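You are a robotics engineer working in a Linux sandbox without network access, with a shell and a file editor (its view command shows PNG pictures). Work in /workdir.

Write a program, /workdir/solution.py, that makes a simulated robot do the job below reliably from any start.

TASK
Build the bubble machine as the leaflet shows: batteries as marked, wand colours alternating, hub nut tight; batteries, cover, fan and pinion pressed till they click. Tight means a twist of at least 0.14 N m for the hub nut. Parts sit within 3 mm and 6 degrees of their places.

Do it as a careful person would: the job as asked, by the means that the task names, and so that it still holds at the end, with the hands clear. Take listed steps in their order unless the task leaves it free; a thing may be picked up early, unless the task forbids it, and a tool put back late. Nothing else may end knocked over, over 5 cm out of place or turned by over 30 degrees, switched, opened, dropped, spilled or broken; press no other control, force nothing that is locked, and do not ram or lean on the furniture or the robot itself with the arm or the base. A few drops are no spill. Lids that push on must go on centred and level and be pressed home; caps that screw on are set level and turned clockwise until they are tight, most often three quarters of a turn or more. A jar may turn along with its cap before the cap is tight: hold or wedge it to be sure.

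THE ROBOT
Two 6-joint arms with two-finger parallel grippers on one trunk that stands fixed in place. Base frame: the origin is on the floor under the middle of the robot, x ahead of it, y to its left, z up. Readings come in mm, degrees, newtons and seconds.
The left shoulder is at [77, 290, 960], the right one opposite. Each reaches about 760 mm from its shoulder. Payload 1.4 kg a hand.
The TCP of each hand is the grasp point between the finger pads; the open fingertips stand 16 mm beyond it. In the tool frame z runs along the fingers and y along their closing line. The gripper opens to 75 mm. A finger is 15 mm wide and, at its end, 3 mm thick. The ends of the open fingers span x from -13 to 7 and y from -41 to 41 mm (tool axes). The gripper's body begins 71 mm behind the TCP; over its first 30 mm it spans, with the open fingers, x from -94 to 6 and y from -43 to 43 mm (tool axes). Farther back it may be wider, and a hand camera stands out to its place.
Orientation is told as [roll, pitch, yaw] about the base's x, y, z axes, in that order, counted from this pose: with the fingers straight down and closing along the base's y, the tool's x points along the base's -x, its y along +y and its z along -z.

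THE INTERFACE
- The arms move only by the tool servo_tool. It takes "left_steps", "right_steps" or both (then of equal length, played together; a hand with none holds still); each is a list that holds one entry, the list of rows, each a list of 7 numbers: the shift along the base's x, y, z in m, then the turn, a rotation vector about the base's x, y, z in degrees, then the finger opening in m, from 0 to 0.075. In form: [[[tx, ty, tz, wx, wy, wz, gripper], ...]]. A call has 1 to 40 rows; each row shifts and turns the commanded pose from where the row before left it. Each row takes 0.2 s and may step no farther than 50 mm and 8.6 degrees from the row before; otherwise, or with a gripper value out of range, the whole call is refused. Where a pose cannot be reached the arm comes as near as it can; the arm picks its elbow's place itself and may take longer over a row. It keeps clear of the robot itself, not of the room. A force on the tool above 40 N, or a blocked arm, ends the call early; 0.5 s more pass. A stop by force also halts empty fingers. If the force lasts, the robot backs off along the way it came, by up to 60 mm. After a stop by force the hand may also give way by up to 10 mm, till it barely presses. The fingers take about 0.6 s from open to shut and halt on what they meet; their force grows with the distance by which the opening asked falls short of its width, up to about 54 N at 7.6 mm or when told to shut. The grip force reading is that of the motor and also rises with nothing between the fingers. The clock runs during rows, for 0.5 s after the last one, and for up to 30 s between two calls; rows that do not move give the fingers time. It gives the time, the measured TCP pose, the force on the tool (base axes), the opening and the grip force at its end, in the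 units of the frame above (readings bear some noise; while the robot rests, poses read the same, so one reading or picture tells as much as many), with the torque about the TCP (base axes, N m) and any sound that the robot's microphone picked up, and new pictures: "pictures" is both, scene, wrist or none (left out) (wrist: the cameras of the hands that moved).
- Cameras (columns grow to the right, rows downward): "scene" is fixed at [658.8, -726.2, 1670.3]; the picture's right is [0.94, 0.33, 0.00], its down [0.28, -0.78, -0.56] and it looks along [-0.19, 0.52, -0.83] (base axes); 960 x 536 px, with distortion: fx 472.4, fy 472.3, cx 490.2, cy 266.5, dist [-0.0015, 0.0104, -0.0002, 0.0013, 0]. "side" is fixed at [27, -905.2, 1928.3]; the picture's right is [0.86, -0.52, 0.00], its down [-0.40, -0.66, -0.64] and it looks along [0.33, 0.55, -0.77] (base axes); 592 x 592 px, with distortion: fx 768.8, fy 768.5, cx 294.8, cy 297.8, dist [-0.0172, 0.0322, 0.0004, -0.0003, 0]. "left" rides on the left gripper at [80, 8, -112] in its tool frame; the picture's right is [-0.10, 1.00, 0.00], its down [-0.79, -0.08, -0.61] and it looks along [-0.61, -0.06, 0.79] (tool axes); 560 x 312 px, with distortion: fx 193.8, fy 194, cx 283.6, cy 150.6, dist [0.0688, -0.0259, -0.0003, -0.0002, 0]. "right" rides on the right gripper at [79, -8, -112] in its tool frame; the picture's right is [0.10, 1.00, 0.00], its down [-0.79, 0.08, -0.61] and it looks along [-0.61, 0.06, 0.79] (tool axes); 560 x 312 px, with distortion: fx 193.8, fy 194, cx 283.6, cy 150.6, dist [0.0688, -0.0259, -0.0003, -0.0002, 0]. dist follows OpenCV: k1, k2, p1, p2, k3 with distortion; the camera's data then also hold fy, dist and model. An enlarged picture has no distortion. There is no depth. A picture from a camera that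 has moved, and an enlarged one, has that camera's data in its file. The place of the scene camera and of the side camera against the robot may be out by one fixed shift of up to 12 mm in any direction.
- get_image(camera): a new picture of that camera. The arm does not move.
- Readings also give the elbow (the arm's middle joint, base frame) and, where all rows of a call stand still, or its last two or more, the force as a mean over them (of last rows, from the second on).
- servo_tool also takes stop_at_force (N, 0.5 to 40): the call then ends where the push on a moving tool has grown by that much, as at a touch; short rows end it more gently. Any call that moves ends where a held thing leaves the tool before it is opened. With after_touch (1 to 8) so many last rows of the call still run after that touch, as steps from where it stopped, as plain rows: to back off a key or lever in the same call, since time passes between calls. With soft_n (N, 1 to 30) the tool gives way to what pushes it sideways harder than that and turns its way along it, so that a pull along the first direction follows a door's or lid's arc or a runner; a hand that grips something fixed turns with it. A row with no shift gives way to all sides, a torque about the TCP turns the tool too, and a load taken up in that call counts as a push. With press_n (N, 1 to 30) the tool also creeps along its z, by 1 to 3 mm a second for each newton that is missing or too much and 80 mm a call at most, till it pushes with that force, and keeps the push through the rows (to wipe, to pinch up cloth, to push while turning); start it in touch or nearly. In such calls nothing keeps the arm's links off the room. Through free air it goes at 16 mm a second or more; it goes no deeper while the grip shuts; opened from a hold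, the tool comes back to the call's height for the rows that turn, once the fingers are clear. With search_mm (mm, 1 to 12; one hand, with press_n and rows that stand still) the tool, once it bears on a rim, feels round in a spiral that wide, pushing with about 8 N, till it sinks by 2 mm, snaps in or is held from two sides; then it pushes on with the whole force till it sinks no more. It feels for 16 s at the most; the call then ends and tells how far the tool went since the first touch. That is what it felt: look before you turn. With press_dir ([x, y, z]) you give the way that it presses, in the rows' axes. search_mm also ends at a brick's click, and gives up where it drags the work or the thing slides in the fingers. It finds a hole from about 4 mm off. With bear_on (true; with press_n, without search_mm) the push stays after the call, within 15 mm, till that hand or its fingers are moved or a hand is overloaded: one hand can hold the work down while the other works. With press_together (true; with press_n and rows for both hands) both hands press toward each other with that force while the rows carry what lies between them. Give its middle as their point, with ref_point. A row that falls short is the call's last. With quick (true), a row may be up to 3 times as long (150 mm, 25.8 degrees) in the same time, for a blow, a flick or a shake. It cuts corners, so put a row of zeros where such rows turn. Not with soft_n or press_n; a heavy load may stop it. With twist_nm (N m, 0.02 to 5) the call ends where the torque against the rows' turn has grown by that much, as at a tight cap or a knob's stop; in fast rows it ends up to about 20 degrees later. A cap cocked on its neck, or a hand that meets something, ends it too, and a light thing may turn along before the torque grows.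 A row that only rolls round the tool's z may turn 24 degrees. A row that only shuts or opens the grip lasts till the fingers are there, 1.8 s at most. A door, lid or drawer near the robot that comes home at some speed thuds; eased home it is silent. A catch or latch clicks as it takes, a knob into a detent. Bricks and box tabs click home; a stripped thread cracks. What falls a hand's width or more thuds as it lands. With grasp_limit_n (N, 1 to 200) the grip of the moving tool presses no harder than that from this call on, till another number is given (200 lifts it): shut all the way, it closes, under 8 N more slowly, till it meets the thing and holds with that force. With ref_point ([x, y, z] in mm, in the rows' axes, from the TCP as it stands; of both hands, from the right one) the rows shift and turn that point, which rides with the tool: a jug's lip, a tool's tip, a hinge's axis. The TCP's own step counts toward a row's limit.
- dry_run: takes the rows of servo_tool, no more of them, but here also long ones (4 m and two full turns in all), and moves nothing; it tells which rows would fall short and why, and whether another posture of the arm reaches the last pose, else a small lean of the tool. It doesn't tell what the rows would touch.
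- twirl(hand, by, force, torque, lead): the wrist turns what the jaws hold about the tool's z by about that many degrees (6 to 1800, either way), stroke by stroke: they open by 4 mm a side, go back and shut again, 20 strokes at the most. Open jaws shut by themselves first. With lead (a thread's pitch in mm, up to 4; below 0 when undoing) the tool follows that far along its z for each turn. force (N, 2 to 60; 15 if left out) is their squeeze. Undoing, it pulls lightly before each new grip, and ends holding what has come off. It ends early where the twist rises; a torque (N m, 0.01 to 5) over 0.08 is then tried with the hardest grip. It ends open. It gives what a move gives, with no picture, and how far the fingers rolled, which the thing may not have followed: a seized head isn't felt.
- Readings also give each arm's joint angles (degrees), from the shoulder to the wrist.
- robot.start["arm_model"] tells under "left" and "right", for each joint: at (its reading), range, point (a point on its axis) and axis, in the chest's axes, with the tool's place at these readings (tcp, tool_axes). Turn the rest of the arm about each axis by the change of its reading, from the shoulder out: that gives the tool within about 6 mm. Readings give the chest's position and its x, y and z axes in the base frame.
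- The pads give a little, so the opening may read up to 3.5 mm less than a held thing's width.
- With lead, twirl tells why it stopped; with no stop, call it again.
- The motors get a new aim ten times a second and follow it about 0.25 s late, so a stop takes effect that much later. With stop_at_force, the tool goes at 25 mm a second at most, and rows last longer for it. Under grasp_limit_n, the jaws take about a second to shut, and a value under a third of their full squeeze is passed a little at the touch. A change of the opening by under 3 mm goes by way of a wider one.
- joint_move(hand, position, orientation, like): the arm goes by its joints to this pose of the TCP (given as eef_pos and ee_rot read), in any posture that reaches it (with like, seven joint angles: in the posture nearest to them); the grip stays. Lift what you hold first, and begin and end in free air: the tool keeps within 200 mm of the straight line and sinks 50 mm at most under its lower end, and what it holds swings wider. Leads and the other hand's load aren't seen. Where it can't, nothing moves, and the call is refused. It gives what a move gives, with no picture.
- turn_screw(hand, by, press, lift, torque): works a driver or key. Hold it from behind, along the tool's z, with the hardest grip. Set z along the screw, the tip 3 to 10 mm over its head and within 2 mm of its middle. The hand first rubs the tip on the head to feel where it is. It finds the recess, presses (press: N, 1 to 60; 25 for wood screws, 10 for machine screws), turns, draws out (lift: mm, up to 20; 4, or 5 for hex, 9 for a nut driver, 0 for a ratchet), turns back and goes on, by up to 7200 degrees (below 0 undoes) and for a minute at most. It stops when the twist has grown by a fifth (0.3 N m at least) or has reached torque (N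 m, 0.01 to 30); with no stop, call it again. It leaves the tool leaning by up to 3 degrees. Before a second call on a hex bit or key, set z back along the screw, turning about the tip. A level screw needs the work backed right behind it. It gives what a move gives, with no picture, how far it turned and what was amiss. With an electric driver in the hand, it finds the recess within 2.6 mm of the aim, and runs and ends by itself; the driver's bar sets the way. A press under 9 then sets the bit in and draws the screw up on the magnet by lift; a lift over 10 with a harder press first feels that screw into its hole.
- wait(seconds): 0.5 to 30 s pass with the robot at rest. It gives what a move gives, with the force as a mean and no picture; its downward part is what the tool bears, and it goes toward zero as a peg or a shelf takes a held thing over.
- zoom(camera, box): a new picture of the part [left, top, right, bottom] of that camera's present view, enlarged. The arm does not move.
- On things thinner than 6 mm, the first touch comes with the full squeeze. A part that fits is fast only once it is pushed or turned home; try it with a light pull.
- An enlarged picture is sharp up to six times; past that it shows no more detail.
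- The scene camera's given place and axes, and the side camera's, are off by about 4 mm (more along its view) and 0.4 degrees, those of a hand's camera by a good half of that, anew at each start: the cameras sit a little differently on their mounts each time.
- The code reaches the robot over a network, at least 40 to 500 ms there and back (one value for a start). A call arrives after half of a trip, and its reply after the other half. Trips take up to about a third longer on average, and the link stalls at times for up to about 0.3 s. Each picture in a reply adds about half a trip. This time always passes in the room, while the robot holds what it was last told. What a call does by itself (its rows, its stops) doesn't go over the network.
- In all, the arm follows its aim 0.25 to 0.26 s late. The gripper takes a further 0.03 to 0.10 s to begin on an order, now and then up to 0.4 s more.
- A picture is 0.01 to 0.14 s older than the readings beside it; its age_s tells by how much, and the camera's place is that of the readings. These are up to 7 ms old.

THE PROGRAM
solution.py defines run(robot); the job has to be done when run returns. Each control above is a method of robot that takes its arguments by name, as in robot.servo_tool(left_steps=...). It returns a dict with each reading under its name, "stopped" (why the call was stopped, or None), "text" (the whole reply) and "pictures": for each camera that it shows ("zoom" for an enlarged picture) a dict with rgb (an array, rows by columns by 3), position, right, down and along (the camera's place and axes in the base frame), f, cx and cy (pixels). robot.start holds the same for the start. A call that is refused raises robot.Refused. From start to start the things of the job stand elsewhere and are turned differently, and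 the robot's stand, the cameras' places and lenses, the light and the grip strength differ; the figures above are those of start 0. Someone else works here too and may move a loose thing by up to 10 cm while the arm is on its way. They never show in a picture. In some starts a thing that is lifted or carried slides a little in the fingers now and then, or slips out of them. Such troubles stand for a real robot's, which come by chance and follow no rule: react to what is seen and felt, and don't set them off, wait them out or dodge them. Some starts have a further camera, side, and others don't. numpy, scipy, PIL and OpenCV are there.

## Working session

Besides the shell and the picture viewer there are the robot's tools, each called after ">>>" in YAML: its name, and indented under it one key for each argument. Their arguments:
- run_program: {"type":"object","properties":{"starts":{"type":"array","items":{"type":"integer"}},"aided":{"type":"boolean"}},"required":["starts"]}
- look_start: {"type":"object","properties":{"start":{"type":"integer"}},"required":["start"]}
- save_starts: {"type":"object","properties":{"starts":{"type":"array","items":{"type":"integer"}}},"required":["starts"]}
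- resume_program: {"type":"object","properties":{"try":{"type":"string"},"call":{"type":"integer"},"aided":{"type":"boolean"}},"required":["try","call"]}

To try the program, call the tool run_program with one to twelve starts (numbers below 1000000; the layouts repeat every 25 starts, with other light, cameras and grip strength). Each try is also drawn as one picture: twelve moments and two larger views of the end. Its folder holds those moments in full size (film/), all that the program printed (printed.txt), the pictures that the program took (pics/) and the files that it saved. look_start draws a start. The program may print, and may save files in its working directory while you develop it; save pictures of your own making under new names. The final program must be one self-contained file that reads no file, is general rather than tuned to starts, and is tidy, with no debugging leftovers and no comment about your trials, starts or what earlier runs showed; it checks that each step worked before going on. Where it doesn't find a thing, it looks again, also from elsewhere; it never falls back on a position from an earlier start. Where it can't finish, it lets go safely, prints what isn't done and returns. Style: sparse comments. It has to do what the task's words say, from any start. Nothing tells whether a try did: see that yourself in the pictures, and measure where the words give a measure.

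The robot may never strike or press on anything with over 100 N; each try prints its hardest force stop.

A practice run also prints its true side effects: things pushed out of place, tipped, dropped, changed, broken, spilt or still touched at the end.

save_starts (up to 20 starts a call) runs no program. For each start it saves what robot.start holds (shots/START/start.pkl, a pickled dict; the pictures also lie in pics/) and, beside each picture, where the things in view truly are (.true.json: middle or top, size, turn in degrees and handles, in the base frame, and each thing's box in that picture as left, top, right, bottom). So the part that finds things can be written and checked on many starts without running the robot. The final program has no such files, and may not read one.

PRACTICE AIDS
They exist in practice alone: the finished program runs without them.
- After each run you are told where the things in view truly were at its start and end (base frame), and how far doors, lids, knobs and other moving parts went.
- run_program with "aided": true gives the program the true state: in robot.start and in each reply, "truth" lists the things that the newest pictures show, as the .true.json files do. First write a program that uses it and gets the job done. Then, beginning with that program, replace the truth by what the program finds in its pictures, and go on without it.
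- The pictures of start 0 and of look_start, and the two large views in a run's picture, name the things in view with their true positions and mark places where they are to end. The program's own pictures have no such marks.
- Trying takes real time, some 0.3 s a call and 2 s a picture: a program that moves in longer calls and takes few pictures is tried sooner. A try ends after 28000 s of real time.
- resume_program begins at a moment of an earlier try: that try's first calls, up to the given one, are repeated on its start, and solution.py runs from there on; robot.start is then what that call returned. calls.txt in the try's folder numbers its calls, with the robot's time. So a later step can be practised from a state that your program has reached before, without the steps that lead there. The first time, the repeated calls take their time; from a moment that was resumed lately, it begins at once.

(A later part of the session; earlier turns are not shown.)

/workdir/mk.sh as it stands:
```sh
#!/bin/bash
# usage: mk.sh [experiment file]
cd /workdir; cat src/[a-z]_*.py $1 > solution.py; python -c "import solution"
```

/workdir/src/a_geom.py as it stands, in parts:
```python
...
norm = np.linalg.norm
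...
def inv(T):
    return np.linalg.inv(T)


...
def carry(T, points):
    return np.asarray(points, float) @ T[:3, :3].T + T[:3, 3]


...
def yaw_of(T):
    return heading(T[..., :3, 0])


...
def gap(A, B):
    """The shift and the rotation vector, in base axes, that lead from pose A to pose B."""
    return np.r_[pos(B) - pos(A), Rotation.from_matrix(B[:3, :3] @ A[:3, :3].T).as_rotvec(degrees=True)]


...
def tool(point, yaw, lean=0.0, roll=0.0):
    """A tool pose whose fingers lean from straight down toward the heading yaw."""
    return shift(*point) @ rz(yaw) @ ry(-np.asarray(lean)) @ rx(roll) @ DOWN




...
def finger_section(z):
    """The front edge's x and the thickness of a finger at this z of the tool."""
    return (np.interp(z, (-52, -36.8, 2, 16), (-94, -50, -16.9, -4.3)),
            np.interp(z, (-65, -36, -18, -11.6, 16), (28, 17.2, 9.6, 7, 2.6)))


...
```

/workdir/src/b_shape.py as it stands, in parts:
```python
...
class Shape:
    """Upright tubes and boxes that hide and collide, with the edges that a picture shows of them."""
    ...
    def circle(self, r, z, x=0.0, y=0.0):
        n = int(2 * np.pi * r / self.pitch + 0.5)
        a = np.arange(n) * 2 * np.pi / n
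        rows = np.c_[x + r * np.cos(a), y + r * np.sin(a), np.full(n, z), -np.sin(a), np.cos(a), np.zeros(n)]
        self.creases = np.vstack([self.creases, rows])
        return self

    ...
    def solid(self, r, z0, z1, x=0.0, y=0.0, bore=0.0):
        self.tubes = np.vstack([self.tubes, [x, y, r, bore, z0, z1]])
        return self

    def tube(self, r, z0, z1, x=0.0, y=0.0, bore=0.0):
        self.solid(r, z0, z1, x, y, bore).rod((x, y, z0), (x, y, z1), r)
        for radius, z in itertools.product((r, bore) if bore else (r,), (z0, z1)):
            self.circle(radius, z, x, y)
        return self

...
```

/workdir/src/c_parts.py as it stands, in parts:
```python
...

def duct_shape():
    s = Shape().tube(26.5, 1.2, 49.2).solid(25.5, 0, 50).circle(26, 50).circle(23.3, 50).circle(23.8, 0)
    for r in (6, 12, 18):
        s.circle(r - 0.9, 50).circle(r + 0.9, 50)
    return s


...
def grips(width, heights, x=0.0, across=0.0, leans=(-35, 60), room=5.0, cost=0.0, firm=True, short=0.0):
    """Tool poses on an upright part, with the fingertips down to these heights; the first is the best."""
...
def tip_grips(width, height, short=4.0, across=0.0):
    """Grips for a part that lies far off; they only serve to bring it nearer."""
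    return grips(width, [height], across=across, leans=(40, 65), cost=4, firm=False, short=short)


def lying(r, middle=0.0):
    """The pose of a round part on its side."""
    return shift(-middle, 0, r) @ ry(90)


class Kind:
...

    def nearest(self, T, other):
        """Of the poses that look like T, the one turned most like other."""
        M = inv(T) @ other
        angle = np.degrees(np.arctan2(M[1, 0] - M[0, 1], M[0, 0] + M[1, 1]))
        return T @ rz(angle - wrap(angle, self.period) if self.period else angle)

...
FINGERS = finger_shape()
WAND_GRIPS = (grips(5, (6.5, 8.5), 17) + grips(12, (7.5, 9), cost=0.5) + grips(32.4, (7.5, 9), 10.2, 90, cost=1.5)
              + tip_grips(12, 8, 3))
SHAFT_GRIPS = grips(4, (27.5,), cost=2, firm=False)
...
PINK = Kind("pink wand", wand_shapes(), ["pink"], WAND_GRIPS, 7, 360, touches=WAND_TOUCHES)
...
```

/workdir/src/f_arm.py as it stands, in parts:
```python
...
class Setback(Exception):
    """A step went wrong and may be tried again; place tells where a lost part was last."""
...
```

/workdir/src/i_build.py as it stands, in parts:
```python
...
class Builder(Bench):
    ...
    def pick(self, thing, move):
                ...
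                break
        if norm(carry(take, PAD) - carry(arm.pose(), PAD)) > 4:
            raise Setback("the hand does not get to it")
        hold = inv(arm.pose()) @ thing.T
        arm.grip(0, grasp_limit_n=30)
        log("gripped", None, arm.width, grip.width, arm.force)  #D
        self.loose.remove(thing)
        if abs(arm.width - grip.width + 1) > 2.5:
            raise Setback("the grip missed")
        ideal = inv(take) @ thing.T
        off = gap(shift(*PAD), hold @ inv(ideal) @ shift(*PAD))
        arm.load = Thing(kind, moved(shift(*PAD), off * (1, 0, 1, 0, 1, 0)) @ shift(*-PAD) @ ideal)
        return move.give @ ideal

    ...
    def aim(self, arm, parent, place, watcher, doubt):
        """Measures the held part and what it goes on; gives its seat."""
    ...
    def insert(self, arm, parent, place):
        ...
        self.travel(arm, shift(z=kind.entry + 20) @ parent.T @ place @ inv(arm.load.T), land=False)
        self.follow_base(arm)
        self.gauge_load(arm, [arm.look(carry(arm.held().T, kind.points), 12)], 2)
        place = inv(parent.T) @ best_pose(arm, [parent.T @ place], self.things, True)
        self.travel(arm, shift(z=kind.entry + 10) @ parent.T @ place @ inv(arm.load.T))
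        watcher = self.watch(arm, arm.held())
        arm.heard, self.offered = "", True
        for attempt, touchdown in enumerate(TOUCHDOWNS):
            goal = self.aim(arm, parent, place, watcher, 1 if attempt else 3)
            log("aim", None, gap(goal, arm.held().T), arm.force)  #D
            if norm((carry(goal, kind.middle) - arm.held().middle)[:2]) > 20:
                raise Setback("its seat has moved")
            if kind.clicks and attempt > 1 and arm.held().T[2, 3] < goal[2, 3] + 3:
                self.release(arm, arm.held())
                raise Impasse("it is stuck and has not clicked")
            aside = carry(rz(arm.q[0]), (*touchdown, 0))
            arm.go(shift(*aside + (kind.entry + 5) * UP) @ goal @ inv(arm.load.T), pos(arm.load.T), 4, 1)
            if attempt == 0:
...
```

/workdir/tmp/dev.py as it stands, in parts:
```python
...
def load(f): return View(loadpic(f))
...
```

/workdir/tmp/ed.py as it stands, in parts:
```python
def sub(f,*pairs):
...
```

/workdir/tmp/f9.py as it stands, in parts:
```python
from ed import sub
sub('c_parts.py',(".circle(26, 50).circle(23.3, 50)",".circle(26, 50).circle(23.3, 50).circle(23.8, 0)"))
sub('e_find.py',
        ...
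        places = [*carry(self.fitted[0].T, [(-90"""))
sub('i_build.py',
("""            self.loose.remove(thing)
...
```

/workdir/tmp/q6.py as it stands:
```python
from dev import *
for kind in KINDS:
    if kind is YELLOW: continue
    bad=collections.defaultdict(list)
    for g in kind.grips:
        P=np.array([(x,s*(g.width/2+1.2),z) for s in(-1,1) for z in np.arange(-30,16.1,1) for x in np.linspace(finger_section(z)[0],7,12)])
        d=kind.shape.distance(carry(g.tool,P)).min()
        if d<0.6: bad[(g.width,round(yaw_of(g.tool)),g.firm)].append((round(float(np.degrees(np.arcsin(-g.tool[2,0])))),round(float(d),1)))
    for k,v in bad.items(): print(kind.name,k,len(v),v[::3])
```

```bash
cd /workdir/tmp && cat > e_1.py <<'E'
from ed import sub
sub('c_parts.py',
('''def duct_shape():
    s = Shape().tube(26.5, 1.2, 49.2).solid(25.5, 0, 50).circle(26, 50).circle(23.3, 50).circle(23.8, 0)
    for r in (6, 12, 18):
        s.circle(r - 0.9, 50).circle(r + 0.9, 50)
    return s
''','''def duct_shapes():
    shapes = tuple(Shape().tube(26.5, 1.1, top).solid(25.5, 0, 50).circle(23.3, 50).circle(23.8, 0) for top in (49.2, 49.6))
    for r in (5.1, 6.9, 11.1, 12.9, 17.1, 18.9, 26):
        shapes[0].circle(r, 50)
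    return shapes
'''),
('duct_shape()','duct_shapes()'),
('''def lying(''','''def spares(grip, point):
    """Whether the pads shut past a point of the part."""
    x, _, z = carry(inv(grip.tool), point)
    return z > 17 or not finger_section(z)[0] - 2 < x < 8.5


def lying('''),
('''WAND_GRIPS = (grips(5, (6.5, 8.5), 17) + grips(12, (7.5, 9), cost=0.5) + grips(32.4, (7.5, 9), 10.2, 90, cost=1.5)
              + tip_grips(12, 8, 3))''','''WAND_GRIPS = ([grip for grip in grips(5, (6.5, 8.5), 17) if spares(grip, (6, 0, 16))] + grips(12, (7.5, 9), cost=0.5)
              + grips(32.4, (7.5, 9), 10.2, 90, cost=1.5) + tip_grips(12, 8, 3))'''),
('''    def nearest(self, T, other):''','''    def shun(self, failed):
        """Makes a grip that has missed, and those like it, a worse choice."""
        self.grips = [grip._replace(cost=grip.cost + 2 * (grip.width == failed.width and norm(gap(grip.tool, failed.tool)) < 14))
                      for grip in self.grips]

    def nearest(self, T, other):'''))
sub('i_build.py',
('''> 2.5:
            raise Setback("the grip missed")''','''> 2.5:
            kind.shun(grip)
            raise Setback("the grip missed")'''),
('''            goal = self.aim(arm, parent, place, watcher, 1 if attempt else 3)
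''','''            if attempt in (2, 5):
                arm.load.score = 1.0
            goal = self.aim(arm, parent, place, watcher, 1 if attempt else 3)
'''))
E
cat ed.py; python e_1.py; python q6.py | cut -c1-250; python - <<'E'
from dev import *
print([(round(yaw_of(g.tool)),round(float(np.degrees(np.arcsin(-g.tool[2,0]))))) for g in PINK.grips if g.width==5])
E
sed -n '/^class Thing/,/^def /p' ../src/*.py
```

```text
def sub(f,*pairs):
    f='/workdir/src/'+f; s=open(f).read()
    for a,b in pairs:
        if isinstance(a,tuple):
            i=s.index(a[0]); j=s.index(a[1],i) if a[1] else len(s); s=s[:i]+b+s[j:]
        else:
            assert s.count(a)==1,(f,a,s.count(a)); s=s.replace(a,b)
    open(f,'w').write(s)
wand hub (29, -90, True) 10 [(20, -4.0), (35, -4.0), (48, -4.0), (55, -4.0)]
wand hub (29, 90, True) 10 [(20, -4.0), (35, -4.0), (48, -4.0), (55, -4.0)]
[(180, -35), (180, -30), (180, -25), (180, -20), (180, -15), (180, -10), (180, -5), (180, 0), (180, 5), (180, 10), (180, 15), (180, 20), (180, 25), (180, 30), (180, 35), (0, 20), (0, 25), (0, 30), (0, 35), (0, 40), (0, 45), (0, 48), (0, 50), (0, 53), (0, 55), (0, 58), (0, 60), (180, -35), (180, -30), (180, -25), (180, -20), (180, -15), (180, -10), (180, -5), (180, 0), (180, 5), (180, 10), (180, 15), (180, 20), (180, 25), (180, 30), (180, 35), (180, 40), (180, 45), (180, 48), (180, 50), (0, 10), (0, 15), (0, 20), (0, 25), (0, 30), (0, 35), (0, 40), (0, 45), (0, 48), (0, 50), (0, 53), (0, 55), (0, 58), (0, 60)]
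class Thing:
    def __init__(self, kind, T, score=1.0, parent=None):
        self.kind, self.T, self.score, self.parent = kind, T, score, parent

    @property
    def body(self):
        return self.kind.shape, self.T

    @property
    def middle(self):
        return carry(self.T, self.kind.middle)


def clearance(points, things):
```

```bash
cd /workdir && cat src/a_geom.py | head -140; cat src/e_find.py
```

```text
"""Builds the bubble machine. Lengths are in mm, angles in degrees, poses are 4x4 matrices."""
import collections
import contextlib
import itertools

import cv2
import numpy as np
from scipy.spatial.transform import Rotation

TABLE = 740.0
HANDS = ("left", "right")
UP = np.array([0.0, 0.0, 1.0])
norm = np.linalg.norm


# ---------------------------------------------------------------- geometry

def turn(axis, angle):
    a = np.radians(np.asarray(angle, float))
    i, j = (axis + 1) % 3, (axis + 2) % 3
    T = np.zeros(a.shape + (4, 4))
    T[..., axis, axis] = T[..., 3, 3] = 1
    T[..., i, i] = T[..., j, j] = np.cos(a)
    T[..., j, i] = np.sin(a)
    T[..., i, j] = -np.sin(a)
    return T


def rx(angle):
    return turn(0, angle)


def ry(angle):
    return turn(1, angle)


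def rz(angle):
    return turn(2, angle)


def shift(x=0.0, y=0.0, z=0.0):
    T = np.eye(4)
    T[:3, 3] = x, y, z
    return T


def inv(T):
    return np.linalg.inv(T)


def pos(T):
    return T[..., :3, 3]


def carry(T, points):
    return np.asarray(points, float) @ T[:3, :3].T + T[:3, 3]


def unit(v):
    return v / np.maximum(norm(v, axis=-1, keepdims=True), 1e-9)


def wrap(angle, period=360.0):
    return (angle + period / 2) % period - period / 2


def heading(v):
    return np.degrees(np.arctan2(v[..., 1], v[..., 0]))


def yaw_of(T):
    return heading(T[..., :3, 0])


def motion(d):
    T = shift(*d[:3])
    T[:3, :3] = Rotation.from_rotvec(d[3:], degrees=True).as_matrix()
    return T


def gap(A, B):
    """The shift and the rotation vector, in base axes, that lead from pose A to pose B."""
    return np.r_[pos(B) - pos(A), Rotation.from_matrix(B[:3, :3] @ A[:3, :3].T).as_rotvec(degrees=True)]


def moved(T, d):
    out = motion(d) @ T
    out[:3, 3] = pos(T) + d[:3]
    return out


def upright(T):
    return shift(*pos(T)) @ rz(yaw_of(T))


# ---------------------------------------------------------------- the arms' kinematics

DOWN = np.diag([-1.0, 1.0, -1.0, 1.0])
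SHOULDER = {"left": np.array([60.0, 300.0, 960.0]), "right": np.array([60.0, -300.0, 960.0])}
UPPER, FORE, KINK = 264.0, np.hypot(245, 60), np.degrees(np.arctan2(60, 245))
WRIST = np.array([-44.0, 0.0, -166.3])
LOWEST = np.array([-100, -60, KINK + 12, -87, -87, -117])
HIGHEST = np.array([100, 116, 165, 87, 87, 117])


def forward(hand, q):
    return (shift(*SHOULDER[hand]) @ rz(q[0]) @ shift(20) @ ry(q[1]) @ shift(z=UPPER) @ ry(q[2] - 90)
            @ shift(245, 0, 60) @ ry(q[3] - 90) @ shift(z=-74) @ rx(q[4]) @ rz(q[5]) @ DOWN @ shift(*-WRIST))


def joints(hand, T):
    """Joint angles for one tool pose or an array of them; out of reach the elbow reads under KINK."""
    w = pos(T) + T[..., :3, :3] @ WRIST - SHOULDER[hand]
    swing = heading(w)
    M = rz(-swing) @ T @ DOWN
    pitch = np.arctan2(M[..., 0, 2], M[..., 2, 2])
    x = np.hypot(w[..., 0], w[..., 1]) - 20 + 74 * np.sin(pitch)
    z = w[..., 2] + 74 * np.cos(pitch)
    d = np.hypot(x, z)
    bend = np.arccos(np.clip((d * d - UPPER ** 2 - FORE ** 2) / (2 * UPPER * FORE), -1, 1))
    raised = np.arccos(np.clip((d * d + UPPER ** 2 - FORE ** 2) / (2 * UPPER * d), -1, 1))
    shoulder = np.degrees(np.arctan2(x, z) - raised)
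    elbow = np.degrees(bend) + KINK - np.maximum(d - UPPER - FORE, 0)
    return np.stack([swing, shoulder, elbow, np.degrees(pitch) + 180 - shoulder - elbow,
                     -np.degrees(np.arcsin(np.clip(M[..., 1, 2], -1, 1))),
                     np.degrees(np.arctan2(M[..., 1, 0], M[..., 1, 1]))], -1)


def slack(q):
    """How many degrees the tightest joint is from its end."""
    return np.minimum(q - LOWEST, HIGHEST - q).min(-1)


def tool(point, yaw, lean=0.0, roll=0.0):
    """A tool pose whose fingers lean from straight down toward the heading yaw."""
    return shift(*point) @ rz(yaw) @ ry(-np.asarray(lean)) @ rx(roll) @ DOWN






# ---------------------------------------------------------------- finding parts

# Blueness and greenness, as logarithms of ratios of the colour channels.
COLOURS = {"table": (0.15, 0.17), "plain": (0.05, -0.01), "yellow": (-1.05, 0.4), "orange": (-1.2, 0.02),
           "copper": (-0.7, 0.11), "red": (-1.0, -0.38), "pink": (-0.25, -0.35), "purple": (0.42, -0.4),
           "navy": (0.9, -0.14), "blue": (1.1, 0.08), "teal": (1.0, 0.46), "green": (0.27, 0.52)}


def colour_shares(rgb):
    """For each named colour, how likely each pixel is to show it."""
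    r, g, b = cv2.split(np.log(cv2.GaussianBlur(rgb.astype(np.float32), (0, 0), 0.7) + 12))
    blueness, greenness = b - r, g - (r + b) / 2
    shares = {}
    for name, centre in COLOURS.items():
        spread = np.diag([0.15, 0.04]) ** 2 + (name != "table") * 0.07 * np.outer(centre, centre)
        (uu, uv), (_, vv) = inv(spread).tolist()
        u, v = blueness - centre[0], greenness - centre[1]
        miss = uu * u * u + 2 * uv * u * v + vv * v * v
        shares[name] = (1 + miss / 10) ** -6 / float(np.sqrt(np.linalg.det(spread)))
    total = sum(shares.values())
    return {name: share / total for name, share in shares.items()}


class Thing:
    def __init__(self, kind, T, score=1.0, parent=None):
        self.kind, self.T, self.score, self.parent = kind, T, score, parent

    @property
    def body(self):
        return self.kind.shape, self.T

    @property
    def middle(self):
        return carry(self.T, self.kind.middle)


def clearance(points, things):
    """Each point's distance from the table and from these things."""
    room = points[:, 2] - TABLE
    for thing in things:
        near = norm(points - thing.middle, axis=1) < thing.kind.radius + 25
        if near.any():
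            room[near] = np.minimum(room[near], thing.kind.shape.distance(carry(inv(thing.T), points[near])))
    return room


def silhouette(view, thing, grow=0.0):
    """The pixels, as indices into the picture, that a thing covers."""
    box = view.project(carry(thing.T, thing.kind.points))
    pad = (grow + 6) * view.scale(thing.middle) + 2
    low = np.clip(box.min(0) - pad, 0, view.size).astype(int)
    high = np.clip(box.max(0) + pad, 0, view.size).astype(int)
    mask = np.zeros(view.blind.shape, bool)
    if (high > low).all():
        rows, columns = np.mgrid[low[1]:high[1], low[0]:high[0]]
        back = inv(thing.T)
        behind = carry(back, view.on_plane(np.c_[columns.ravel(), rows.ravel()], TABLE - 30))
        mask[rows, columns] = thing.kind.shape.hides(behind, carry(back, pos(view.T)), grow).reshape(rows.shape)
    return mask


def hidden(points, eye, things):
    """Which of these points the things hide from an eye."""
    centre = points.mean(0)
    way, spread = eye - centre, norm(points - centre, axis=1).max()
    found = np.zeros(len(points), bool)
    for thing in things:
        off = thing.middle - centre
        if norm(off - way * np.clip(off @ way / (way @ way), 0, 1)) < thing.kind.radius + spread:
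            found |= thing.kind.shape.hides(carry(inv(thing.T), points), carry(inv(thing.T), eye))
    return found


def in_view(view, thing, others):
    """The share of a thing that a view shows."""
    points, eye = carry(thing.T, thing.kind.points[::3]), pos(view.T)
    seen = view.shows(view.project(points)) & ((points - eye) @ view.T[:3, 2] > 25)
    return (seen & ~hidden(points, eye, [other for other in others if other is not thing])).mean()


def likeness(view, shares, free, thing):
    """How well a thing's silhouette is filled with its colours and set off from what lies round it."""
    blur = 1 / view.scale(thing.middle)
    inside = silhouette(view, thing) & free
    around = silhouette(view, thing, 5 + 2 * blur) & ~silhouette(view, thing, 2 + blur) & free
    if inside.sum() < 12 or around.sum() < 12:
        return 0.0
    filled = sum(shares[name][inside] for name in thing.kind.colours).mean()
    spilt = sum(shares[name][around] for name in {"plain", *thing.kind.colours}).mean()
    return float(np.sqrt(filled) * (1 - spilt) ** 2)


def turn_right_way(view, thing):
    """Takes the less blue end of a battery for its plus end; tells whether that changed its pose."""
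    if thing.kind is BATTERY:
        facing = 7 * unit(carry(inv(thing.T), pos(view.T)) * (1, 1, 0))
        ends = view.project(carry(thing.T, facing + [(0, 0, 17), (0, 0, -17)]))
        plus, minus = (np.log(cv2.getRectSubPix(view.rgb, (7, 7), tuple(end)).mean((0, 1)) + 12) for end in ends)
        if plus[2] - plus[0] > minus[2] - minus[0] + 0.1 and view.shows(ends).all():
            thing.T = thing.T @ rx(180)
            return True
    return False


def spot(view, kinds, known=(), toppled=False):
    """The things of these kinds that lie on the table in a view."""
    shares = colour_shares(view.rgb)
    free = view.blind == 0
    for thing in known:
        free &= ~silhouette(view, thing, 3.0)
    found = []
    for kind in kinds:
        mask = ((sum(shares[name] for name in kind.colours) > 0.4) & free).astype(np.uint8)
        _, _, stats, centres = cv2.connectedComponentsWithStats(cv2.morphologyEx(mask, cv2.MORPH_CLOSE, np.ones((3, 3))))
        for area, centre in zip(stats[1:, 4], centres[1:]):
            for rest in kind.rests if toppled else kind.rests[:1]:
                middle = carry(rest, kind.middle)
                at = view.on_plane(centre, TABLE + middle[2])[0]
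                size = kind.radius * view.scale(at)
                if not (120 < at[0] < 900 and abs(at[1]) < 850 and max(0.2 * size ** 2, 12) < area < 5 * size ** 2):
                    continue
                yaws = kind.yaws(rest, 12)
                sigma = [25, 25, view.doubt, 0.3, 0.3, 1e3 if len(yaws) > 1 else 0]
                cell = max(1.0, size / 22)
                fit = Fit([view], [(kind.shape, shift(*(at - middle)) @ rest)], shift(*at), sigma,
                          [thing.body for thing in known])
                fit.search(0.6 * size, spins(yaws), min(len(yaws), 2 if rest is kind.rests[0] else 6), cell,
                           (0.06 * kind.radius, 1.2, 0.6))
                thing = Thing(kind, fit.placed()[0][1], fit.score * (1 if rest is kind.rests[0] else 0.85))
                turn_right_way(view, thing)
                thing.score *= likeness(view, shares, free, thing) * in_view(view, thing, ()) ** 3
                found.append(thing)
    return distinct(thing for thing in found if thing.score > 0.1)


def fresh_edges(view, things):
    """A view's edges without those of known things."""
    tensor = view.tensor().copy()
    points = outline(view, [thing.body for thing in things], spacing=1.5)[0]
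    for pixel, scale in zip(view.project(points).round().astype(int).tolist(), view.scale(points)):
        cv2.circle(tensor, pixel, int(0.6 * scale + 1.5), (0, 0, 0), -1)
    return tensor


def rummage(views, kind, point, things):
    """The likeliest places of a part that has fallen onto other things near a point, where it may lie askew."""
    tensors = [fresh_edges(view, things) for view in views]
    shares = [sum(colour_shares(view.rgb)[name] for name in kind.colours) for view in views]
    tilts = [np.eye(4), *rx([-22, 22]), *ry([-22, 22])]
    poses = [tilt @ rz(yaw) @ rest for rest in kind.rests for yaw in kind.yaws(rest, 20) for tilt in tilts]
    found = []
    for view, tensor, share in zip(views, tensors, shares):
        scale = view.scale(point)
        tensor = tensor * (cv2.dilate(share, np.ones((int(3 * scale) + 3,) * 2)) > 0.4)[..., None]
        guesses = [Fit([view], [(kind.shape, shift(*point - carry(T, kind.middle)) @ T)], shift(*point),
                       [200, 200, 8, 6, 6, 6], tensors=[tensor]).search(110 * scale, keep=2, cell=1.5 * scale, widths=(2, 1))
                   for T in poses]
        for guess in sorted(guesses, key=lambda fit: -fit.score)[:8]:
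            thing = Thing(kind, guess.placed()[0][1])
            steps = np.outer(range(-120, 80, 2), unit(thing.middle - pos(view.T)))
            free = np.array([clearance(carry(thing.T, kind.points) + step, things).min() > 0 for step in steps])
            for step in steps[1:][free[:-1] & ~free[1:]]:
                fit = Fit(views, [(kind.shape, shift(*step) @ thing.T)], shift(*thing.middle + step), [10, 10, 10, 15, 15, 15],
                          [each.body for each in things], tensors).refine((4, 3, 2, 1.3, 0.8, 0.5))
                found.append(Thing(kind, fit.placed()[0][1], fit.score * min(fit.count / 100, 1)))
    resting = [thing for thing in found if abs(clearance(carry(thing.T, kind.points), things).min()) < 3]
    log("rummage", None, [(round(t.score, 2), t.middle.round(), t.T[:3, 2].round(1)) for t in distinct(resting)[:3]])  #D
    return distinct(resting)


def distinct(things):
    kept = []
    for thing in sorted(things, key=lambda thing: -thing.score):
        if all(norm((thing.middle - other.middle)[:2]) > 0.5 * (thing.kind.radius + other.kind.radius) for other in kept):
            kept.append(thing)
    return kept
```

```bash
cd /workdir/tmp && cat p1.py | head -40; (timeout 560 python p1.py 18 1 3 10 > p1a.txt &  timeout 560 python p1.py 8 9 12 17 > p1b.txt; wait); cut -c1-500 p1a.txt p1b.txt
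```

```text
from dev import *
lay=pickle.load(open('/workdir/tmp/lay.pkl','rb'))
class R: pass
def setup(n):
    r=R(); r.start=pickle.load(open(f'/workdir/shots/{n}/start.pkl','rb'))
    b=Builder(r); B,items=lay[n]; B=shift(z=1)@B
    b.fitted=[Thing(BASE,B)]; b.loose=[Thing(KN[k],T) for k,T in items]
    b.area=cv2.convexHull(np.float32([t.middle[:2] for t in b.loose]))[:,0]
    return b
if __name__=='__main__':
  for n in map(int,sys.argv[1:]):
    b=setup(n); out=[]; t0=time.time()
    def drag(t,m):
        if m and not m[0].stretched: return False
        w=plan_drag(t,t.kind.touches[:1] if m else t.kind.touches,b.arms,b.besides(t))
        if w: a,T,p=w; p=gap(T@shift(z=16),p@shift(z=16))[:3]; t.T=shift(*p)@t.T; out.append(f'drag {t.kind.name} J3={a.solve(T)[2]:.0f} q6={a.solve(T)[5]:.0f} {p[:2].round()}'); return True
        out.append(f'NODRAG {t.kind.name} {t.middle[:2].round()}')
    for t in b.hemmed_in():
        for k in range(4):
            m=plan_fetch(t,b.arms,b.besides(t),b.area)
            if drag(t,m): continue
            if m: t.T=m[0].station.T; out.append(f'fetch {t.kind.name} w{m[0].grip.width} {m[0].cost:.0f}')
            break
    for kind,par,seat in STEPS:
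        seat=next(t.T for t in b.fitted if t.kind is par)@seat
        for k in range(4):
            m,t=b.choose(b.loose,kind,seat,b.fitted)
            if not t or not drag(t,m): break
        if t: b.loose.remove(t)
        if t and not m: out.append('NONE '+kind.name)
        if m and (len(m)>1 or m[-1].cost>17): out.append(f"{kind.name}:{''.join(x.arm.hand[0] for x in m)}{m[-1].cost:.0f}")
        b.fitted.append(Thing(kind,seat))
    print(n,f'{time.time()-t0:.0f}s',' '.join('; '.join(out).split()).replace(' wand',''))
18 14s drag hub J3=48 q6=-63 [-107. 25.]; pink:r17
1 7s 
3 7s pink:r20
10 12s fan duct:lr13; pink:r23
8 20s fetch fan motor w4 21; hub:r19; yellow:r21
9 12s drag hub J3=70 q6=63 [-110. 7.]; yellow:rl36
12 12s fan duct:r17; drag yellow J3=50 q6=0 [-108. 23.]
17 10s drag yellow J3=60 q6=63 [-110. -4.]; yellow:rr21; drag yellow J3=62 q6=-0 [-107. 25.]
```

```bash
cd /workdir && ./mk.sh && cp -r src tmp/src_bak6
```

```text
(no output)
```

>>> run_program:
  starts: [20,21,22,23,24,51,53,60,93,64]

```text
start 20: the program ran to its end; ended at 1933 s after 1050 calls; force stops 0; side effects: none; picture: runs/028_start20/film.png
truly, at the start (base frame, mm): fan motor middle [607.0, -76.0, 757.0], turned 18.0 degrees; gear motor middle [540.0, 203.0, 758.0], turned 143.0 degrees; fan duct middle [634.0, 16.0, 765.0], turned 79.0 degrees; small gear middle [507.0, 104.0, 749.0], turned 151.0 degrees; large gear middle [457.0, 201.0, 753.0], turned -126.0 degrees; wick holder middle [634.0, -223.0, 755.0], turned -178.0 degrees; foam wick middle [563.0, -593.0, 763.0], turned 57.0 degrees; wand hub middle [602.0, -473.0, 745.0], turned -143.0 degrees; yellow bubble wand middle [317.0, -6.0, 748.0], turned -104.0 degrees; pink bubble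 wand middle [352.0, -579.0, 748.0], turned 45.0 degrees; yellow bubble wand middle [454.0, -542.0, 748.0], turned -177.0 degrees; pink bubble wand middle [507.0, -335.0, 748.0], turned -68.0 degrees; yellow bubble wand middle [404.0, -374.0, 748.0], turned 163.0 degrees; pink bubble wand middle [469.0, -462.0, 748.0], turned 82.0 degrees; battery middle [306.0, 97.0, 747.0], turned -109.0 degrees; battery middle [370.0, 111.0, 747.0], turned -107.0 degrees
truly, at the end (base frame, mm): fan motor middle [460.0, -192.0, 776.0], turned -13.0 degrees; gear motor middle [509.0, -104.0, 777.0], turned 93.0 degrees; fan duct middle [461.0, -192.0, 784.0], turned 69.0 degrees; small gear middle [503.0, -129.0, 794.0], turned 171.0 degrees; large gear middle [460.0, -130.0, 798.0], turned -158.0 degrees; wick holder middle [461.0, -67.0, 774.0], turned -178.0 degrees; foam wick middle [461.0, -67.0, 786.0], turned 117.0 degrees; wand hub middle [460.0, -130.0, 816.0], turned -141.0 degrees; yellow bubble wand middle [453.0, -85.0, 822.0], turned 99.0 degrees; pink bubble wand middle [418.0, -113.0, 822.0], turned 157.0 degrees; yellow bubble wand middle [504.0, -146.0, 822.0], turned -20.0 degrees; pink bubble wand middle [496.0, -101.0, 822.0], turned 39.0 degrees; yellow bubble wand middle [424.0, -159.0, 822.0], turned -142.0 degrees; pink bubble wand middle [468.0, -175.0, 822.0], turned -80.0 degrees; battery middle [473.0, -2.0, 768.0], turned -90.0 degrees; battery middle [447.0, -2.0, 768.0], turned -90.0 degrees
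The bubble machine is built.
calls 1050 sim 1933 wall 3738 cpu 201

start 21: the program ran to its end; ended at 1773 s after 1141 calls; force stops 0; side effects: none; picture: runs/028_start21/film.png
truly, at the start (base frame, mm): fan motor middle [496.0, 335.0, 757.0], turned 160.0 degrees; gear motor middle [441.0, 131.0, 758.0], turned -82.0 degrees; fan duct middle [437.0, 237.0, 765.0], turned 121.0 degrees; small gear middle [509.0, 89.0, 749.0], turned -64.0 degrees; large gear middle [771.0, 143.0, 753.0], turned -15.0 degrees; wick holder middle [650.0, -186.0, 755.0], turned -117.0 degrees; foam wick middle [372.0, -382.0, 763.0], turned 70.0 degrees; wand hub middle [595.0, -525.0, 745.0], turned -90.0 degrees; yellow bubble wand middle [547.0, -343.0, 748.0], turned -48.0 degrees; pink bubble wand middle [683.0, -309.0, 748.0], turned 66.0 degrees; yellow bubble wand middle [322.0, -273.0, 748.0], turned -80.0 degrees; pink bubble wand middle [320.0, -526.0, 748.0], turned 7.0 degrees; yellow bubble wand middle [426.0, -681.0, 748.0], turned 39.0 degrees; pink bubble wand middle [412.0, -521.0, 748.0], turned 145.0 degrees; battery middle [346.0, 97.0, 747.0], turned -95.0 degrees; battery middle [408.0, 11.0, 747.0], turned -99.0 degrees
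truly, at the end (base frame, mm): fan motor middle [509.0, -242.0, 776.0], turned 60.0 degrees; gear motor middle [559.0, -155.0, 777.0], turned -83.0 degrees; fan duct middle [509.0, -242.0, 784.0], turned 71.0 degrees; small gear middle [552.0, -180.0, 794.0], turned -83.0 degrees; large gear middle [510.0, -180.0, 798.0], turned -55.0 degrees; wick holder middle [510.0, -118.0, 774.0], turned -127.0 degrees; foam wick middle [510.0, -118.0, 786.0], turned 111.0 degrees; wand hub middle [510.0, -180.0, 816.0], turned -85.0 degrees; yellow bubble wand middle [551.0, -200.0, 822.0], turned -25.0 degrees; pink bubble wand middle [468.0, -160.0, 822.0], turned 153.0 degrees; yellow bubble wand middle [472.0, -207.0, 822.0], turned -145.0 degrees; pink bubble wand middle [547.0, -154.0, 822.0], turned 35.0 degrees; yellow bubble wand middle [506.0, -134.0, 822.0], turned 94.0 degrees; pink bubble wand middle [513.0, -226.0, 822.0], turned -85.0 degrees; battery middle [497.0, -52.0, 768.0], turned -91.0 degrees; battery middle [523.0, -52.0, 768.0], turned -90.0 degrees
The bubble machine is built.
calls 1141 sim 1773 wall 3535 cpu 192

start 22: the program ran to its end; ended at 1901 s after 1112 calls; force stops 0; side effects: none; picture: runs/028_start22/film.png
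truly, at the start (base frame, mm): fan motor middle [332.0, -133.0, 757.0], turned -43.0 degrees; gear motor middle [579.0, 114.0, 758.0], turned 52.0 degrees; fan duct middle [739.0, 178.0, 765.0], turned -180.0 degrees; small gear middle [352.0, 167.0, 749.0], turned -19.0 degrees; large gear middle [653.0, 316.0, 753.0], turned -50.0 degrees; wick holder middle [343.0, -295.0, 755.0], turned -135.0 degrees; foam wick middle [522.0, -396.0, 763.0], turned 145.0 degrees; wand hub middle [715.0, -509.0, 745.0], turned 49.0 degrees; yellow bubble wand middle [386.0, -209.0, 748.0], turned -120.0 degrees; pink bubble wand middle [420.0, -414.0, 748.0], turned -95.0 degrees; yellow bubble wand middle [489.0, -560.0, 748.0], turned 101.0 degrees; pink bubble wand middle [381.0, -580.0, 748.0], turned -154.0 degrees; yellow bubble wand middle [585.0, -378.0, 748.0], turned 106.0 degrees; pink bubble wand middle [626.0, -503.0, 748.0], turned 90.0 degrees; battery middle [352.0, 100.0, 747.0], turned -101.0 degrees; battery middle [378.0, -23.0, 747.0], turned -84.0 degrees
truly, at the end (base frame, mm): fan motor middle [510.0, -243.0, 776.0], turned -84.0 degrees; gear motor middle [559.0, -155.0, 777.0], turned 10.0 degrees; fan duct middle [509.0, -243.0, 784.0], turned 100.0 degrees; small gear middle [552.0, -181.0, 794.0], turned -59.0 degrees; large gear middle [510.0, -181.0, 798.0], turned -92.0 degrees; wick holder middle [510.0, -118.0, 774.0], turned -115.0 degrees; foam wick middle [510.0, -118.0, 786.0], turned 175.0 degrees; wand hub middle [509.0, -181.0, 816.0], turned 29.0 degrees; yellow bubble wand middle [548.0, -205.0, 822.0], turned -31.0 degrees; pink bubble wand middle [549.0, -159.0, 822.0], turned 28.0 degrees; yellow bubble wand middle [469.0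, -204.0, 822.0], turned -150.0 degrees; pink bubble wand middle [509.0, -227.0, 822.0], turned -91.0 degrees; yellow bubble wand middle [510.0, -135.0, 822.0], turned 89.0 degrees; pink bubble wand middle [470.0, -157.0, 822.0], turned 147.0 degrees; battery middle [523.0, -53.0, 768.0], turned -90.0 degrees; battery middle [497.0, -53.0, 769.0], turned -92.0 degrees
The bubble machine is built.
calls 1112 sim 1901 wall 3707 cpu 206

start 23: the program ran to its end; ended at 2121 s after 1172 calls; force stops 0; side effects: none; picture: runs/028_start23/film.png
truly, at the start (base frame, mm): fan motor middle [366.0, 337.0, 757.0], turned -13.0 degrees; gear motor middle [662.0, -118.0, 758.0], turned 90.0 degrees; fan duct middle [543.0, 135.0, 765.0], turned -75.0 degrees; small gear middle [333.0, 433.0, 749.0], turned -93.0 degrees; large gear middle [502.0, 276.0, 753.0], turned 121.0 degrees; wick holder middle [666.0, -327.0, 755.0], turned 8.0 degrees; foam wick middle [496.0, -290.0, 763.0], turned 118.0 degrees; wand hub middle [609.0, -584.0, 745.0], turned -100.0 degrees; yellow bubble wand middle [336.0, -106.0, 748.0], turned -116.0 degrees; pink bubble wand middle [379.0, -198.0, 748.0], turned -157.0 degrees; yellow bubble wand middle [500.0, -367.0, 748.0], turned 86.0 degrees; pink bubble wand middle [395.0, -480.0, 748.0], turned 16.0 degrees; yellow bubble wand middle [419.0, -400.0, 748.0], turned -15.0 degrees; pink bubble wand middle [380.0, -586.0, 748.0], turned -160.0 degrees; battery middle [318.0, 47.0, 747.0], turned -109.0 degrees; battery middle [433.0, 159.0, 747.0], turned -110.0 degrees
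truly, at the end (base frame, mm): fan motor middle [510.0, -192.0, 776.0], turned -112.0 degrees; gear motor middle [559.0, -105.0, 777.0], turned 109.0 degrees; fan duct middle [510.0, -192.0, 784.0], turned -104.0 degrees; small gear middle [552.0, -130.0, 794.0], turned 135.0 degrees; large gear middle [510.0, -130.0, 798.0], turned 81.0 degrees; wick holder middle [510.0, -68.0, 774.0], turned 20.0 degrees; foam wick middle [510.0, -68.0, 786.0], turned 149.0 degrees; wand hub middle [510.0, -130.0, 816.0], turned -93.0 degrees; yellow bubble wand middle [469.0, -151.0, 822.0], turned -153.0 degrees; pink bubble wand middle [508.0, -176.0, 822.0], turned -93.0 degrees; yellow bubble wand middle [513.0, -85.0, 822.0], turned 87.0 degrees; pink bubble wand middle [551.0, -109.0, 822.0], turned 28.0 degrees; yellow bubble wand middle [548.0, -155.0, 822.0], turned -33.0 degrees; pink bubble wand middle [471.0, -105.0, 822.0], turned 147.0 degrees; battery middle [523.0, -2.0, 768.0], turned -90.0 degrees; battery middle [497.0, -2.0, 768.0], turned -90.0 degrees
The bubble machine is built.
calls 1172 sim 2121 wall 4063 cpu 235

start 24: the program ran to its end; ended at 1766 s after 1062 calls; force stops 0; side effects: none; picture: runs/028_start24/film.png
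truly, at the start (base frame, mm): fan motor middle [326.0, 40.0, 757.0], turned -66.0 degrees; gear motor middle [438.0, 324.0, 758.0], turned 111.0 degrees; fan duct middle [323.0, 135.0, 765.0], turned -123.0 degrees; small gear middle [342.0, 339.0, 749.0], turned -11.0 degrees; large gear middle [545.0, 270.0, 753.0], turned 164.0 degrees; wick holder middle [590.0, 15.0, 755.0], turned -145.0 degrees; foam wick middle [523.0, -333.0, 763.0], turned -95.0 degrees; wand hub middle [634.0, -406.0, 745.0], turned -121.0 degrees; yellow bubble wand middle [284.0, -77.0, 748.0], turned -157.0 degrees; pink bubble wand middle [292.0, -273.0, 748.0], turned 116.0 degrees; yellow bubble wand middle [494.0, -181.0, 748.0], turned 148.0 degrees; pink bubble wand middle [313.0, -148.0, 748.0], turned 176.0 degrees; yellow bubble wand middle [623.0, -240.0, 748.0], turned 133.0 degrees; pink bubble wand middle [408.0, -277.0, 748.0], turned 143.0 degrees; battery middle [315.0, 226.0, 747.0], turned -109.0 degrees; battery middle [456.0, 244.0, 747.0], turned -74.0 degrees
truly, at the end (base frame, mm): fan motor middle [460.0, -92.0, 776.0], turned -96.0 degrees; gear motor middle [509.0, -4.0, 777.0], turned 41.0 degrees; fan duct middle [461.0, -91.0, 784.0], turned -153.0 degrees; small gear middle [503.0, -29.0, 794.0], turned -40.0 degrees; large gear middle [460.0, -29.0, 798.0], turned 125.0 degrees; wick holder middle [460.0, 33.0, 774.0], turned -144.0 degrees; foam wick middle [460.0, 33.0, 786.0], turned -55.0 degrees; wand hub middle [461.0, -29.0, 816.0], turned -33.0 degrees; yellow bubble wand middle [502.0, -9.0, 822.0], turned 27.0 degrees; pink bubble wand middle [499.0, -55.0, 822.0], turned -34.0 degrees; yellow bubble wand middle [458.0, -75.0, 822.0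], turned -93.0 degrees; pink bubble wand middle [463.0, 17.0, 822.0], turned 86.0 degrees; yellow bubble wand middle [423.0, -4.0, 822.0], turned 147.0 degrees; pink bubble wand middle [420.0, -50.0, 822.0], turned -153.0 degrees; battery middle [447.0, 98.0, 768.0], turned -89.0 degrees; battery middle [473.0, 98.0, 768.0], turned -89.0 degrees
The bubble machine is built.
calls 1062 sim 1766 wall 3737 cpu 197

start 51: the program ran to its end; ended at 1701 s after 1032 calls; force stops 0; side effects: none; picture: runs/028_start51/film.png
truly, at the start (base frame, mm): fan motor middle [298.0, 331.0, 757.0], turned 10.0 degrees; gear motor middle [424.0, 315.0, 758.0], turned -177.0 degrees; fan duct middle [609.0, -92.0, 765.0], turned 150.0 degrees; small gear middle [326.0, -14.0, 749.0], turned -179.0 degrees; large gear middle [435.0, 175.0, 753.0], turned -155.0 degrees; wick holder middle [581.0, -178.0, 755.0], turned -112.0 degrees; foam wick middle [677.0, -209.0, 763.0], turned 121.0 degrees; wand hub middle [665.0, -394.0, 745.0], turned 113.0 degrees; yellow bubble wand middle [341.0, -375.0, 748.0], turned 4.0 degrees; pink bubble wand middle [469.0, -488.0, 748.0], turned 90.0 degrees; yellow bubble wand middle [390.0, -603.0, 748.0], turned -171.0 degrees; pink bubble wand middle [554.0, -310.0, 748.0], turned -29.0 degrees; yellow bubble wand middle [276.0, 52.0, 748.0], turned 117.0 degrees; pink bubble wand middle [466.0, -268.0, 748.0], turned -21.0 degrees; battery middle [357.0, 92.0, 747.0], turned -97.0 degrees; battery middle [366.0, 169.0, 747.0], turned -116.0 degrees
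truly, at the end (base frame, mm): fan motor middle [460.0, -142.0, 776.0], turned -89.0 degrees; gear motor middle [509.0, -55.0, 777.0], turned 115.0 degrees; fan duct middle [460.0, -142.0, 784.0], turned 151.0 degrees; small gear middle [503.0, -80.0, 794.0], turned 152.0 degrees; large gear middle [460.0, -80.0, 798.0], turned -174.0 degrees; wick holder middle [460.0, -17.0, 774.0], turned -71.0 degrees; foam wick middle [460.0, -17.0, 786.0], turned 141.0 degrees; wand hub middle [460.0, -80.0, 816.0], turned 149.0 degrees; yellow bubble wand middle [500.0, -104.0, 822.0], turned -30.0 degrees; pink bubble wand middle [459.0, -126.0, 822.0], turned -92.0 degrees; yellow bubble wand middle [420.0, -103.0, 822.0], turned -151.0 degrees; pink bubble wand middle [422.0, -56.0, 822.0], turned 148.0 degrees; yellow bubble wand middle [462.0, -34.0, 822.0], turned 89.0 degrees; pink bubble wand middle [501.0, -58.0, 822.0], turned 29.0 degrees; battery middle [473.0, 48.0, 768.0], turned -89.0 degrees; battery middle [447.0, 48.0, 768.0], turned -89.0 degrees
The bubble machine is built.
calls 1032 sim 1700 wall 3491 cpu 204

start 53: the program ran to its end; ended at 1925 s after 1114 calls; force stops 0; side effects: none; picture: runs/028_start53/film.png
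truly, at the start (base frame, mm): fan motor middle [379.0, 228.0, 757.0], turned -91.0 degrees; gear motor middle [452.0, 185.0, 758.0], turned 51.0 degrees; fan duct middle [371.0, 471.0, 765.0], turned -138.0 degrees; small gear middle [486.0, 298.0, 749.0], turned 106.0 degrees; large gear middle [609.0, 47.0, 753.0], turned -124.0 degrees; wick holder middle [363.0, -293.0, 755.0], turned -37.0 degrees; foam wick middle [357.0, -435.0, 763.0], turned -52.0 degrees; wand hub middle [458.0, -360.0, 745.0], turned 8.0 degrees; yellow bubble wand middle [302.0, -103.0, 748.0], turned -142.0 degrees; pink bubble wand middle [411.0, -544.0, 748.0], turned 61.0 degrees; yellow bubble wand middle [319.0, -581.0, 748.0], turned -119.0 degrees; pink bubble wand middle [446.0, -466.0, 748.0], turned -154.0 degrees; yellow bubble wand middle [613.0, -417.0, 748.0], turned -180.0 degrees; pink bubble wand middle [628.0, -504.0, 748.0], turned -144.0 degrees; battery middle [362.0, 93.0, 747.0], turned -101.0 degrees; battery middle [332.0, 178.0, 747.0], turned -82.0 degrees
truly, at the end (base frame, mm): fan motor middle [459.0, -142.0, 776.0], turned -131.0 degrees; gear motor middle [509.0, -55.0, 777.0], turned 2.0 degrees; fan duct middle [460.0, -143.0, 784.0], turned 132.0 degrees; small gear middle [503.0, -81.0, 794.0], turned 46.0 degrees; large gear middle [460.0, -80.0, 798.0], turned -152.0 degrees; wick holder middle [459.0, -19.0, 774.0], turned 3.0 degrees; foam wick middle [459.0, -19.0, 786.0], turned 8.0 degrees; wand hub middle [460.0, -80.0, 816.0], turned 31.0 degrees; yellow bubble wand middle [421.0, -104.0, 822.0], turned -149.0 degrees; pink bubble wand middle [500.0, -57.0, 822.0], turned 31.0 degrees; yellow bubble wand middle [500.0, -103.0,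 822.0], turned -29.0 degrees; pink bubble wand middle [461.0, -126.0, 822.0], turned -89.0 degrees; yellow bubble wand middle [460.0, -34.0, 822.0], turned 91.0 degrees; pink bubble wand middle [420.0, -58.0, 822.0], turned 150.0 degrees; battery middle [446.0, 47.0, 768.0], turned -90.0 degrees; battery middle [472.0, 47.0, 768.0], turned -90.0 degrees
The bubble machine is built.
calls 1114 sim 1925 wall 3752 cpu 197

start 60: the program ran to its end; ended at 2171 s after 1052 calls; force stops 0; side effects: none; picture: runs/028_start60/film.png
truly, at the start (base frame, mm): fan motor middle [304.0, -4.0, 757.0], turned -134.0 degrees; gear motor middle [507.0, 118.0, 758.0], turned 43.0 degrees; fan duct middle [583.0, 283.0, 765.0], turned -135.0 degrees; small gear middle [297.0, 252.0, 749.0], turned -176.0 degrees; large gear middle [625.0, 151.0, 753.0], turned -79.0 degrees; wick holder middle [632.0, -358.0, 755.0], turned 66.0 degrees; foam wick middle [295.0, -603.0, 763.0], turned 46.0 degrees; wand hub middle [674.0, -459.0, 745.0], turned 145.0 degrees; yellow bubble wand middle [332.0, -499.0, 748.0], turned 89.0 degrees; pink bubble wand middle [602.0, -249.0, 748.0], turned -1.0 degrees; yellow bubble wand middle [359.0, -251.0, 748.0], turned 85.0 degrees; pink bubble wand middle [637.0, -572.0, 748.0], turned -70.0 degrees; yellow bubble wand middle [296.0, -293.0, 748.0], turned -97.0 degrees; pink bubble wand middle [423.0, -372.0, 748.0], turned -120.0 degrees; battery middle [322.0, 122.0, 747.0], turned -95.0 degrees; battery middle [430.0, 120.0, 747.0], turned -54.0 degrees
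truly, at the end (base frame, mm): fan motor middle [460.0, -242.0, 776.0], turned 155.0 degrees; gear motor middle [509.0, -156.0, 777.0], turned -56.0 degrees; fan duct middle [460.0, -243.0, 784.0], turned 104.0 degrees; small gear middle [503.0, -180.0, 794.0], turned -176.0 degrees; large gear middle [460.0, -180.0, 798.0], turned -110.0 degrees; wick holder middle [459.0, -119.0, 774.0], turned 88.0 degrees; foam wick middle [459.0, -119.0, 786.0], turned 146.0 degrees; wand hub middle [460.0, -180.0, 816.0], turned 150.0 degrees; yellow bubble wand middle [420.0, -203.0, 822.0], turned -151.0 degrees; pink bubble wand middle [500.0, -157.0, 822.0], turned 31.0 degrees; yellow bubble wand middle [500.0, -204.0, 822.0], turned -30.0 degrees; pink bubble wand middle [421.0, -157.0, 822.0], turned 149.0 degrees; yellow bubble wand middle [460.0, -134.0, 822.0], turned 91.0 degrees; pink bubble wand middle [460.0, -226.0, 822.0], turned -91.0 degrees; battery middle [473.0, -52.0, 768.0], turned -90.0 degrees; battery middle [447.0, -52.0, 768.0], turned -90.0 degrees
The bubble machine is built.
calls 1052 sim 2170 wall 3961 cpu 219

start 93: the program ran to its end; ended at 2148 s after 1141 calls; force stops 0; side effects: none; picture: runs/028_start93/film.png
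truly, at the start (base frame, mm): fan motor middle [340.0, 289.0, 757.0], turned -110.0 degrees; gear motor middle [358.0, -70.0, 758.0], turned -85.0 degrees; fan duct middle [451.0, 230.0, 765.0], turned 174.0 degrees; small gear middle [521.0, 347.0, 749.0], turned -59.0 degrees; large gear middle [359.0, 218.0, 753.0], turned 56.0 degrees; wick holder middle [540.0, -298.0, 755.0], turned -62.0 degrees; foam wick middle [535.0, -550.0, 763.0], turned 42.0 degrees; wand hub middle [772.0, -461.0, 745.0], turned 167.0 degrees; yellow bubble wand middle [377.0, -547.0, 748.0], turned -87.0 degrees; pink bubble wand middle [444.0, -396.0, 748.0], turned -36.0 degrees; yellow bubble wand middle [386.0, -303.0, 748.0], turned -93.0 degrees; pink bubble wand middle [605.0, -498.0, 748.0], turned 60.0 degrees; yellow bubble wand middle [366.0, -473.0, 748.0], turned 165.0 degrees; pink bubble wand middle [543.0, -398.0, 748.0], turned 58.0 degrees; battery middle [394.0, 21.0, 747.0], turned -104.0 degrees; battery middle [328.0, 53.0, 747.0], turned -55.0 degrees
truly, at the end (base frame, mm): fan motor middle [513.0, -193.0, 776.0], turned -138.0 degrees; gear motor middle [560.0, -105.0, 777.0], turned -65.0 degrees; fan duct middle [512.0, -192.0, 784.0], turned 135.0 degrees; small gear middle [554.0, -130.0, 794.0], turned -138.0 degrees; large gear middle [512.0, -131.0, 798.0], turned 17.0 degrees; wick holder middle [511.0, -69.0, 774.0], turned -52.0 degrees; foam wick middle [511.0, -69.0, 786.0], turned 104.0 degrees; wand hub middle [512.0, -130.0, 816.0], turned -147.0 degrees; yellow bubble wand middle [550.0, -105.0, 822.0], turned 33.0 degrees; pink bubble wand middle [552.0, -152.0, 822.0], turned -27.0 degrees; yellow bubble wand middle [470.0, -110.0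, 822.0], turned 153.0 degrees; pink bubble wand middle [474.0, -155.0, 822.0], turned -147.0 degrees; yellow bubble wand middle [514.0, -176.0, 822.0], turned -87.0 degrees; pink bubble wand middle [509.0, -85.0, 822.0], turned 94.0 degrees; battery middle [497.0, -3.0, 768.0], turned -90.0 degrees; battery middle [523.0, -3.0, 768.0], turned -90.0 degrees
The bubble machine is built.
calls 1141 sim 2148 wall 4190 cpu 252

start 64: the program ran to its end; ended at 1608 s after 1042 calls; force stops 0; side effects: none; picture: runs/028_start64/film.png
truly, at the start (base frame, mm): fan motor middle [502.0, 384.0, 757.0], turned 73.0 degrees; gear motor middle [381.0, 272.0, 758.0], turned -121.0 degrees; fan duct middle [294.0, 300.0, 765.0], turned 83.0 degrees; small gear middle [443.0, 299.0, 749.0], turned -85.0 degrees; large gear middle [627.0, 87.0, 753.0], turned -36.0 degrees; wick holder middle [630.0, -134.0, 755.0], turned 176.0 degrees; foam wick middle [557.0, -292.0, 763.0], turned 14.0 degrees; wand hub middle [603.0, -484.0, 745.0], turned 84.0 degrees; yellow bubble wand middle [309.0, -308.0, 748.0], turned -56.0 degrees; pink bubble wand middle [330.0, -224.0, 748.0], turned -95.0 degrees; yellow bubble wand middle [509.0, -541.0, 748.0], turned -6.0 degrees; pink bubble wand middle [406.0, -592.0, 748.0], turned 30.0 degrees; yellow bubble wand middle [441.0, -360.0, 748.0], turned -33.0 degrees; pink bubble wand middle [450.0, -283.0, 748.0], turned 31.0 degrees; battery middle [326.0, 173.0, 747.0], turned -90.0 degrees; battery middle [463.0, 113.0, 747.0], turned -108.0 degrees
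truly, at the end (base frame, mm): fan motor middle [460.0, -192.0, 776.0], turned 33.0 degrees; gear motor middle [509.0, -105.0, 777.0], turned 170.0 degrees; fan duct middle [460.0, -192.0, 784.0], turned 33.0 degrees; small gear middle [503.0, -130.0, 794.0], turned -144.0 degrees; large gear middle [460.0, -130.0, 798.0], turned -67.0 degrees; wick holder middle [460.0, -69.0, 774.0], turned 166.0 degrees; foam wick middle [460.0, -69.0, 786.0], turned 44.0 degrees; wand hub middle [459.0, -130.0, 816.0], turned 93.0 degrees; yellow bubble wand middle [421.0, -155.0, 822.0], turned -147.0 degrees; pink bubble wand middle [461.0, -176.0, 822.0], turned -87.0 degrees; yellow bubble wand middle [458.0, -84.0, 822.0], turned 92.0 degrees; pink bubble wand middle [419.0, -109.0, 822.0], turned 151.0 degrees; yellow bubble wand middle [500.0, -152.0, 822.0], turned -27.0 degrees; pink bubble wand middle [498.0, -105.0, 822.0], turned 33.0 degrees; battery middle [473.0, -2.0, 768.0], turned -90.0 degrees; battery middle [447.0, -2.0, 768.0], turned -90.0 degrees
The bubble machine is built.
calls 1042 sim 1608 wall 3345 cpu 191
```

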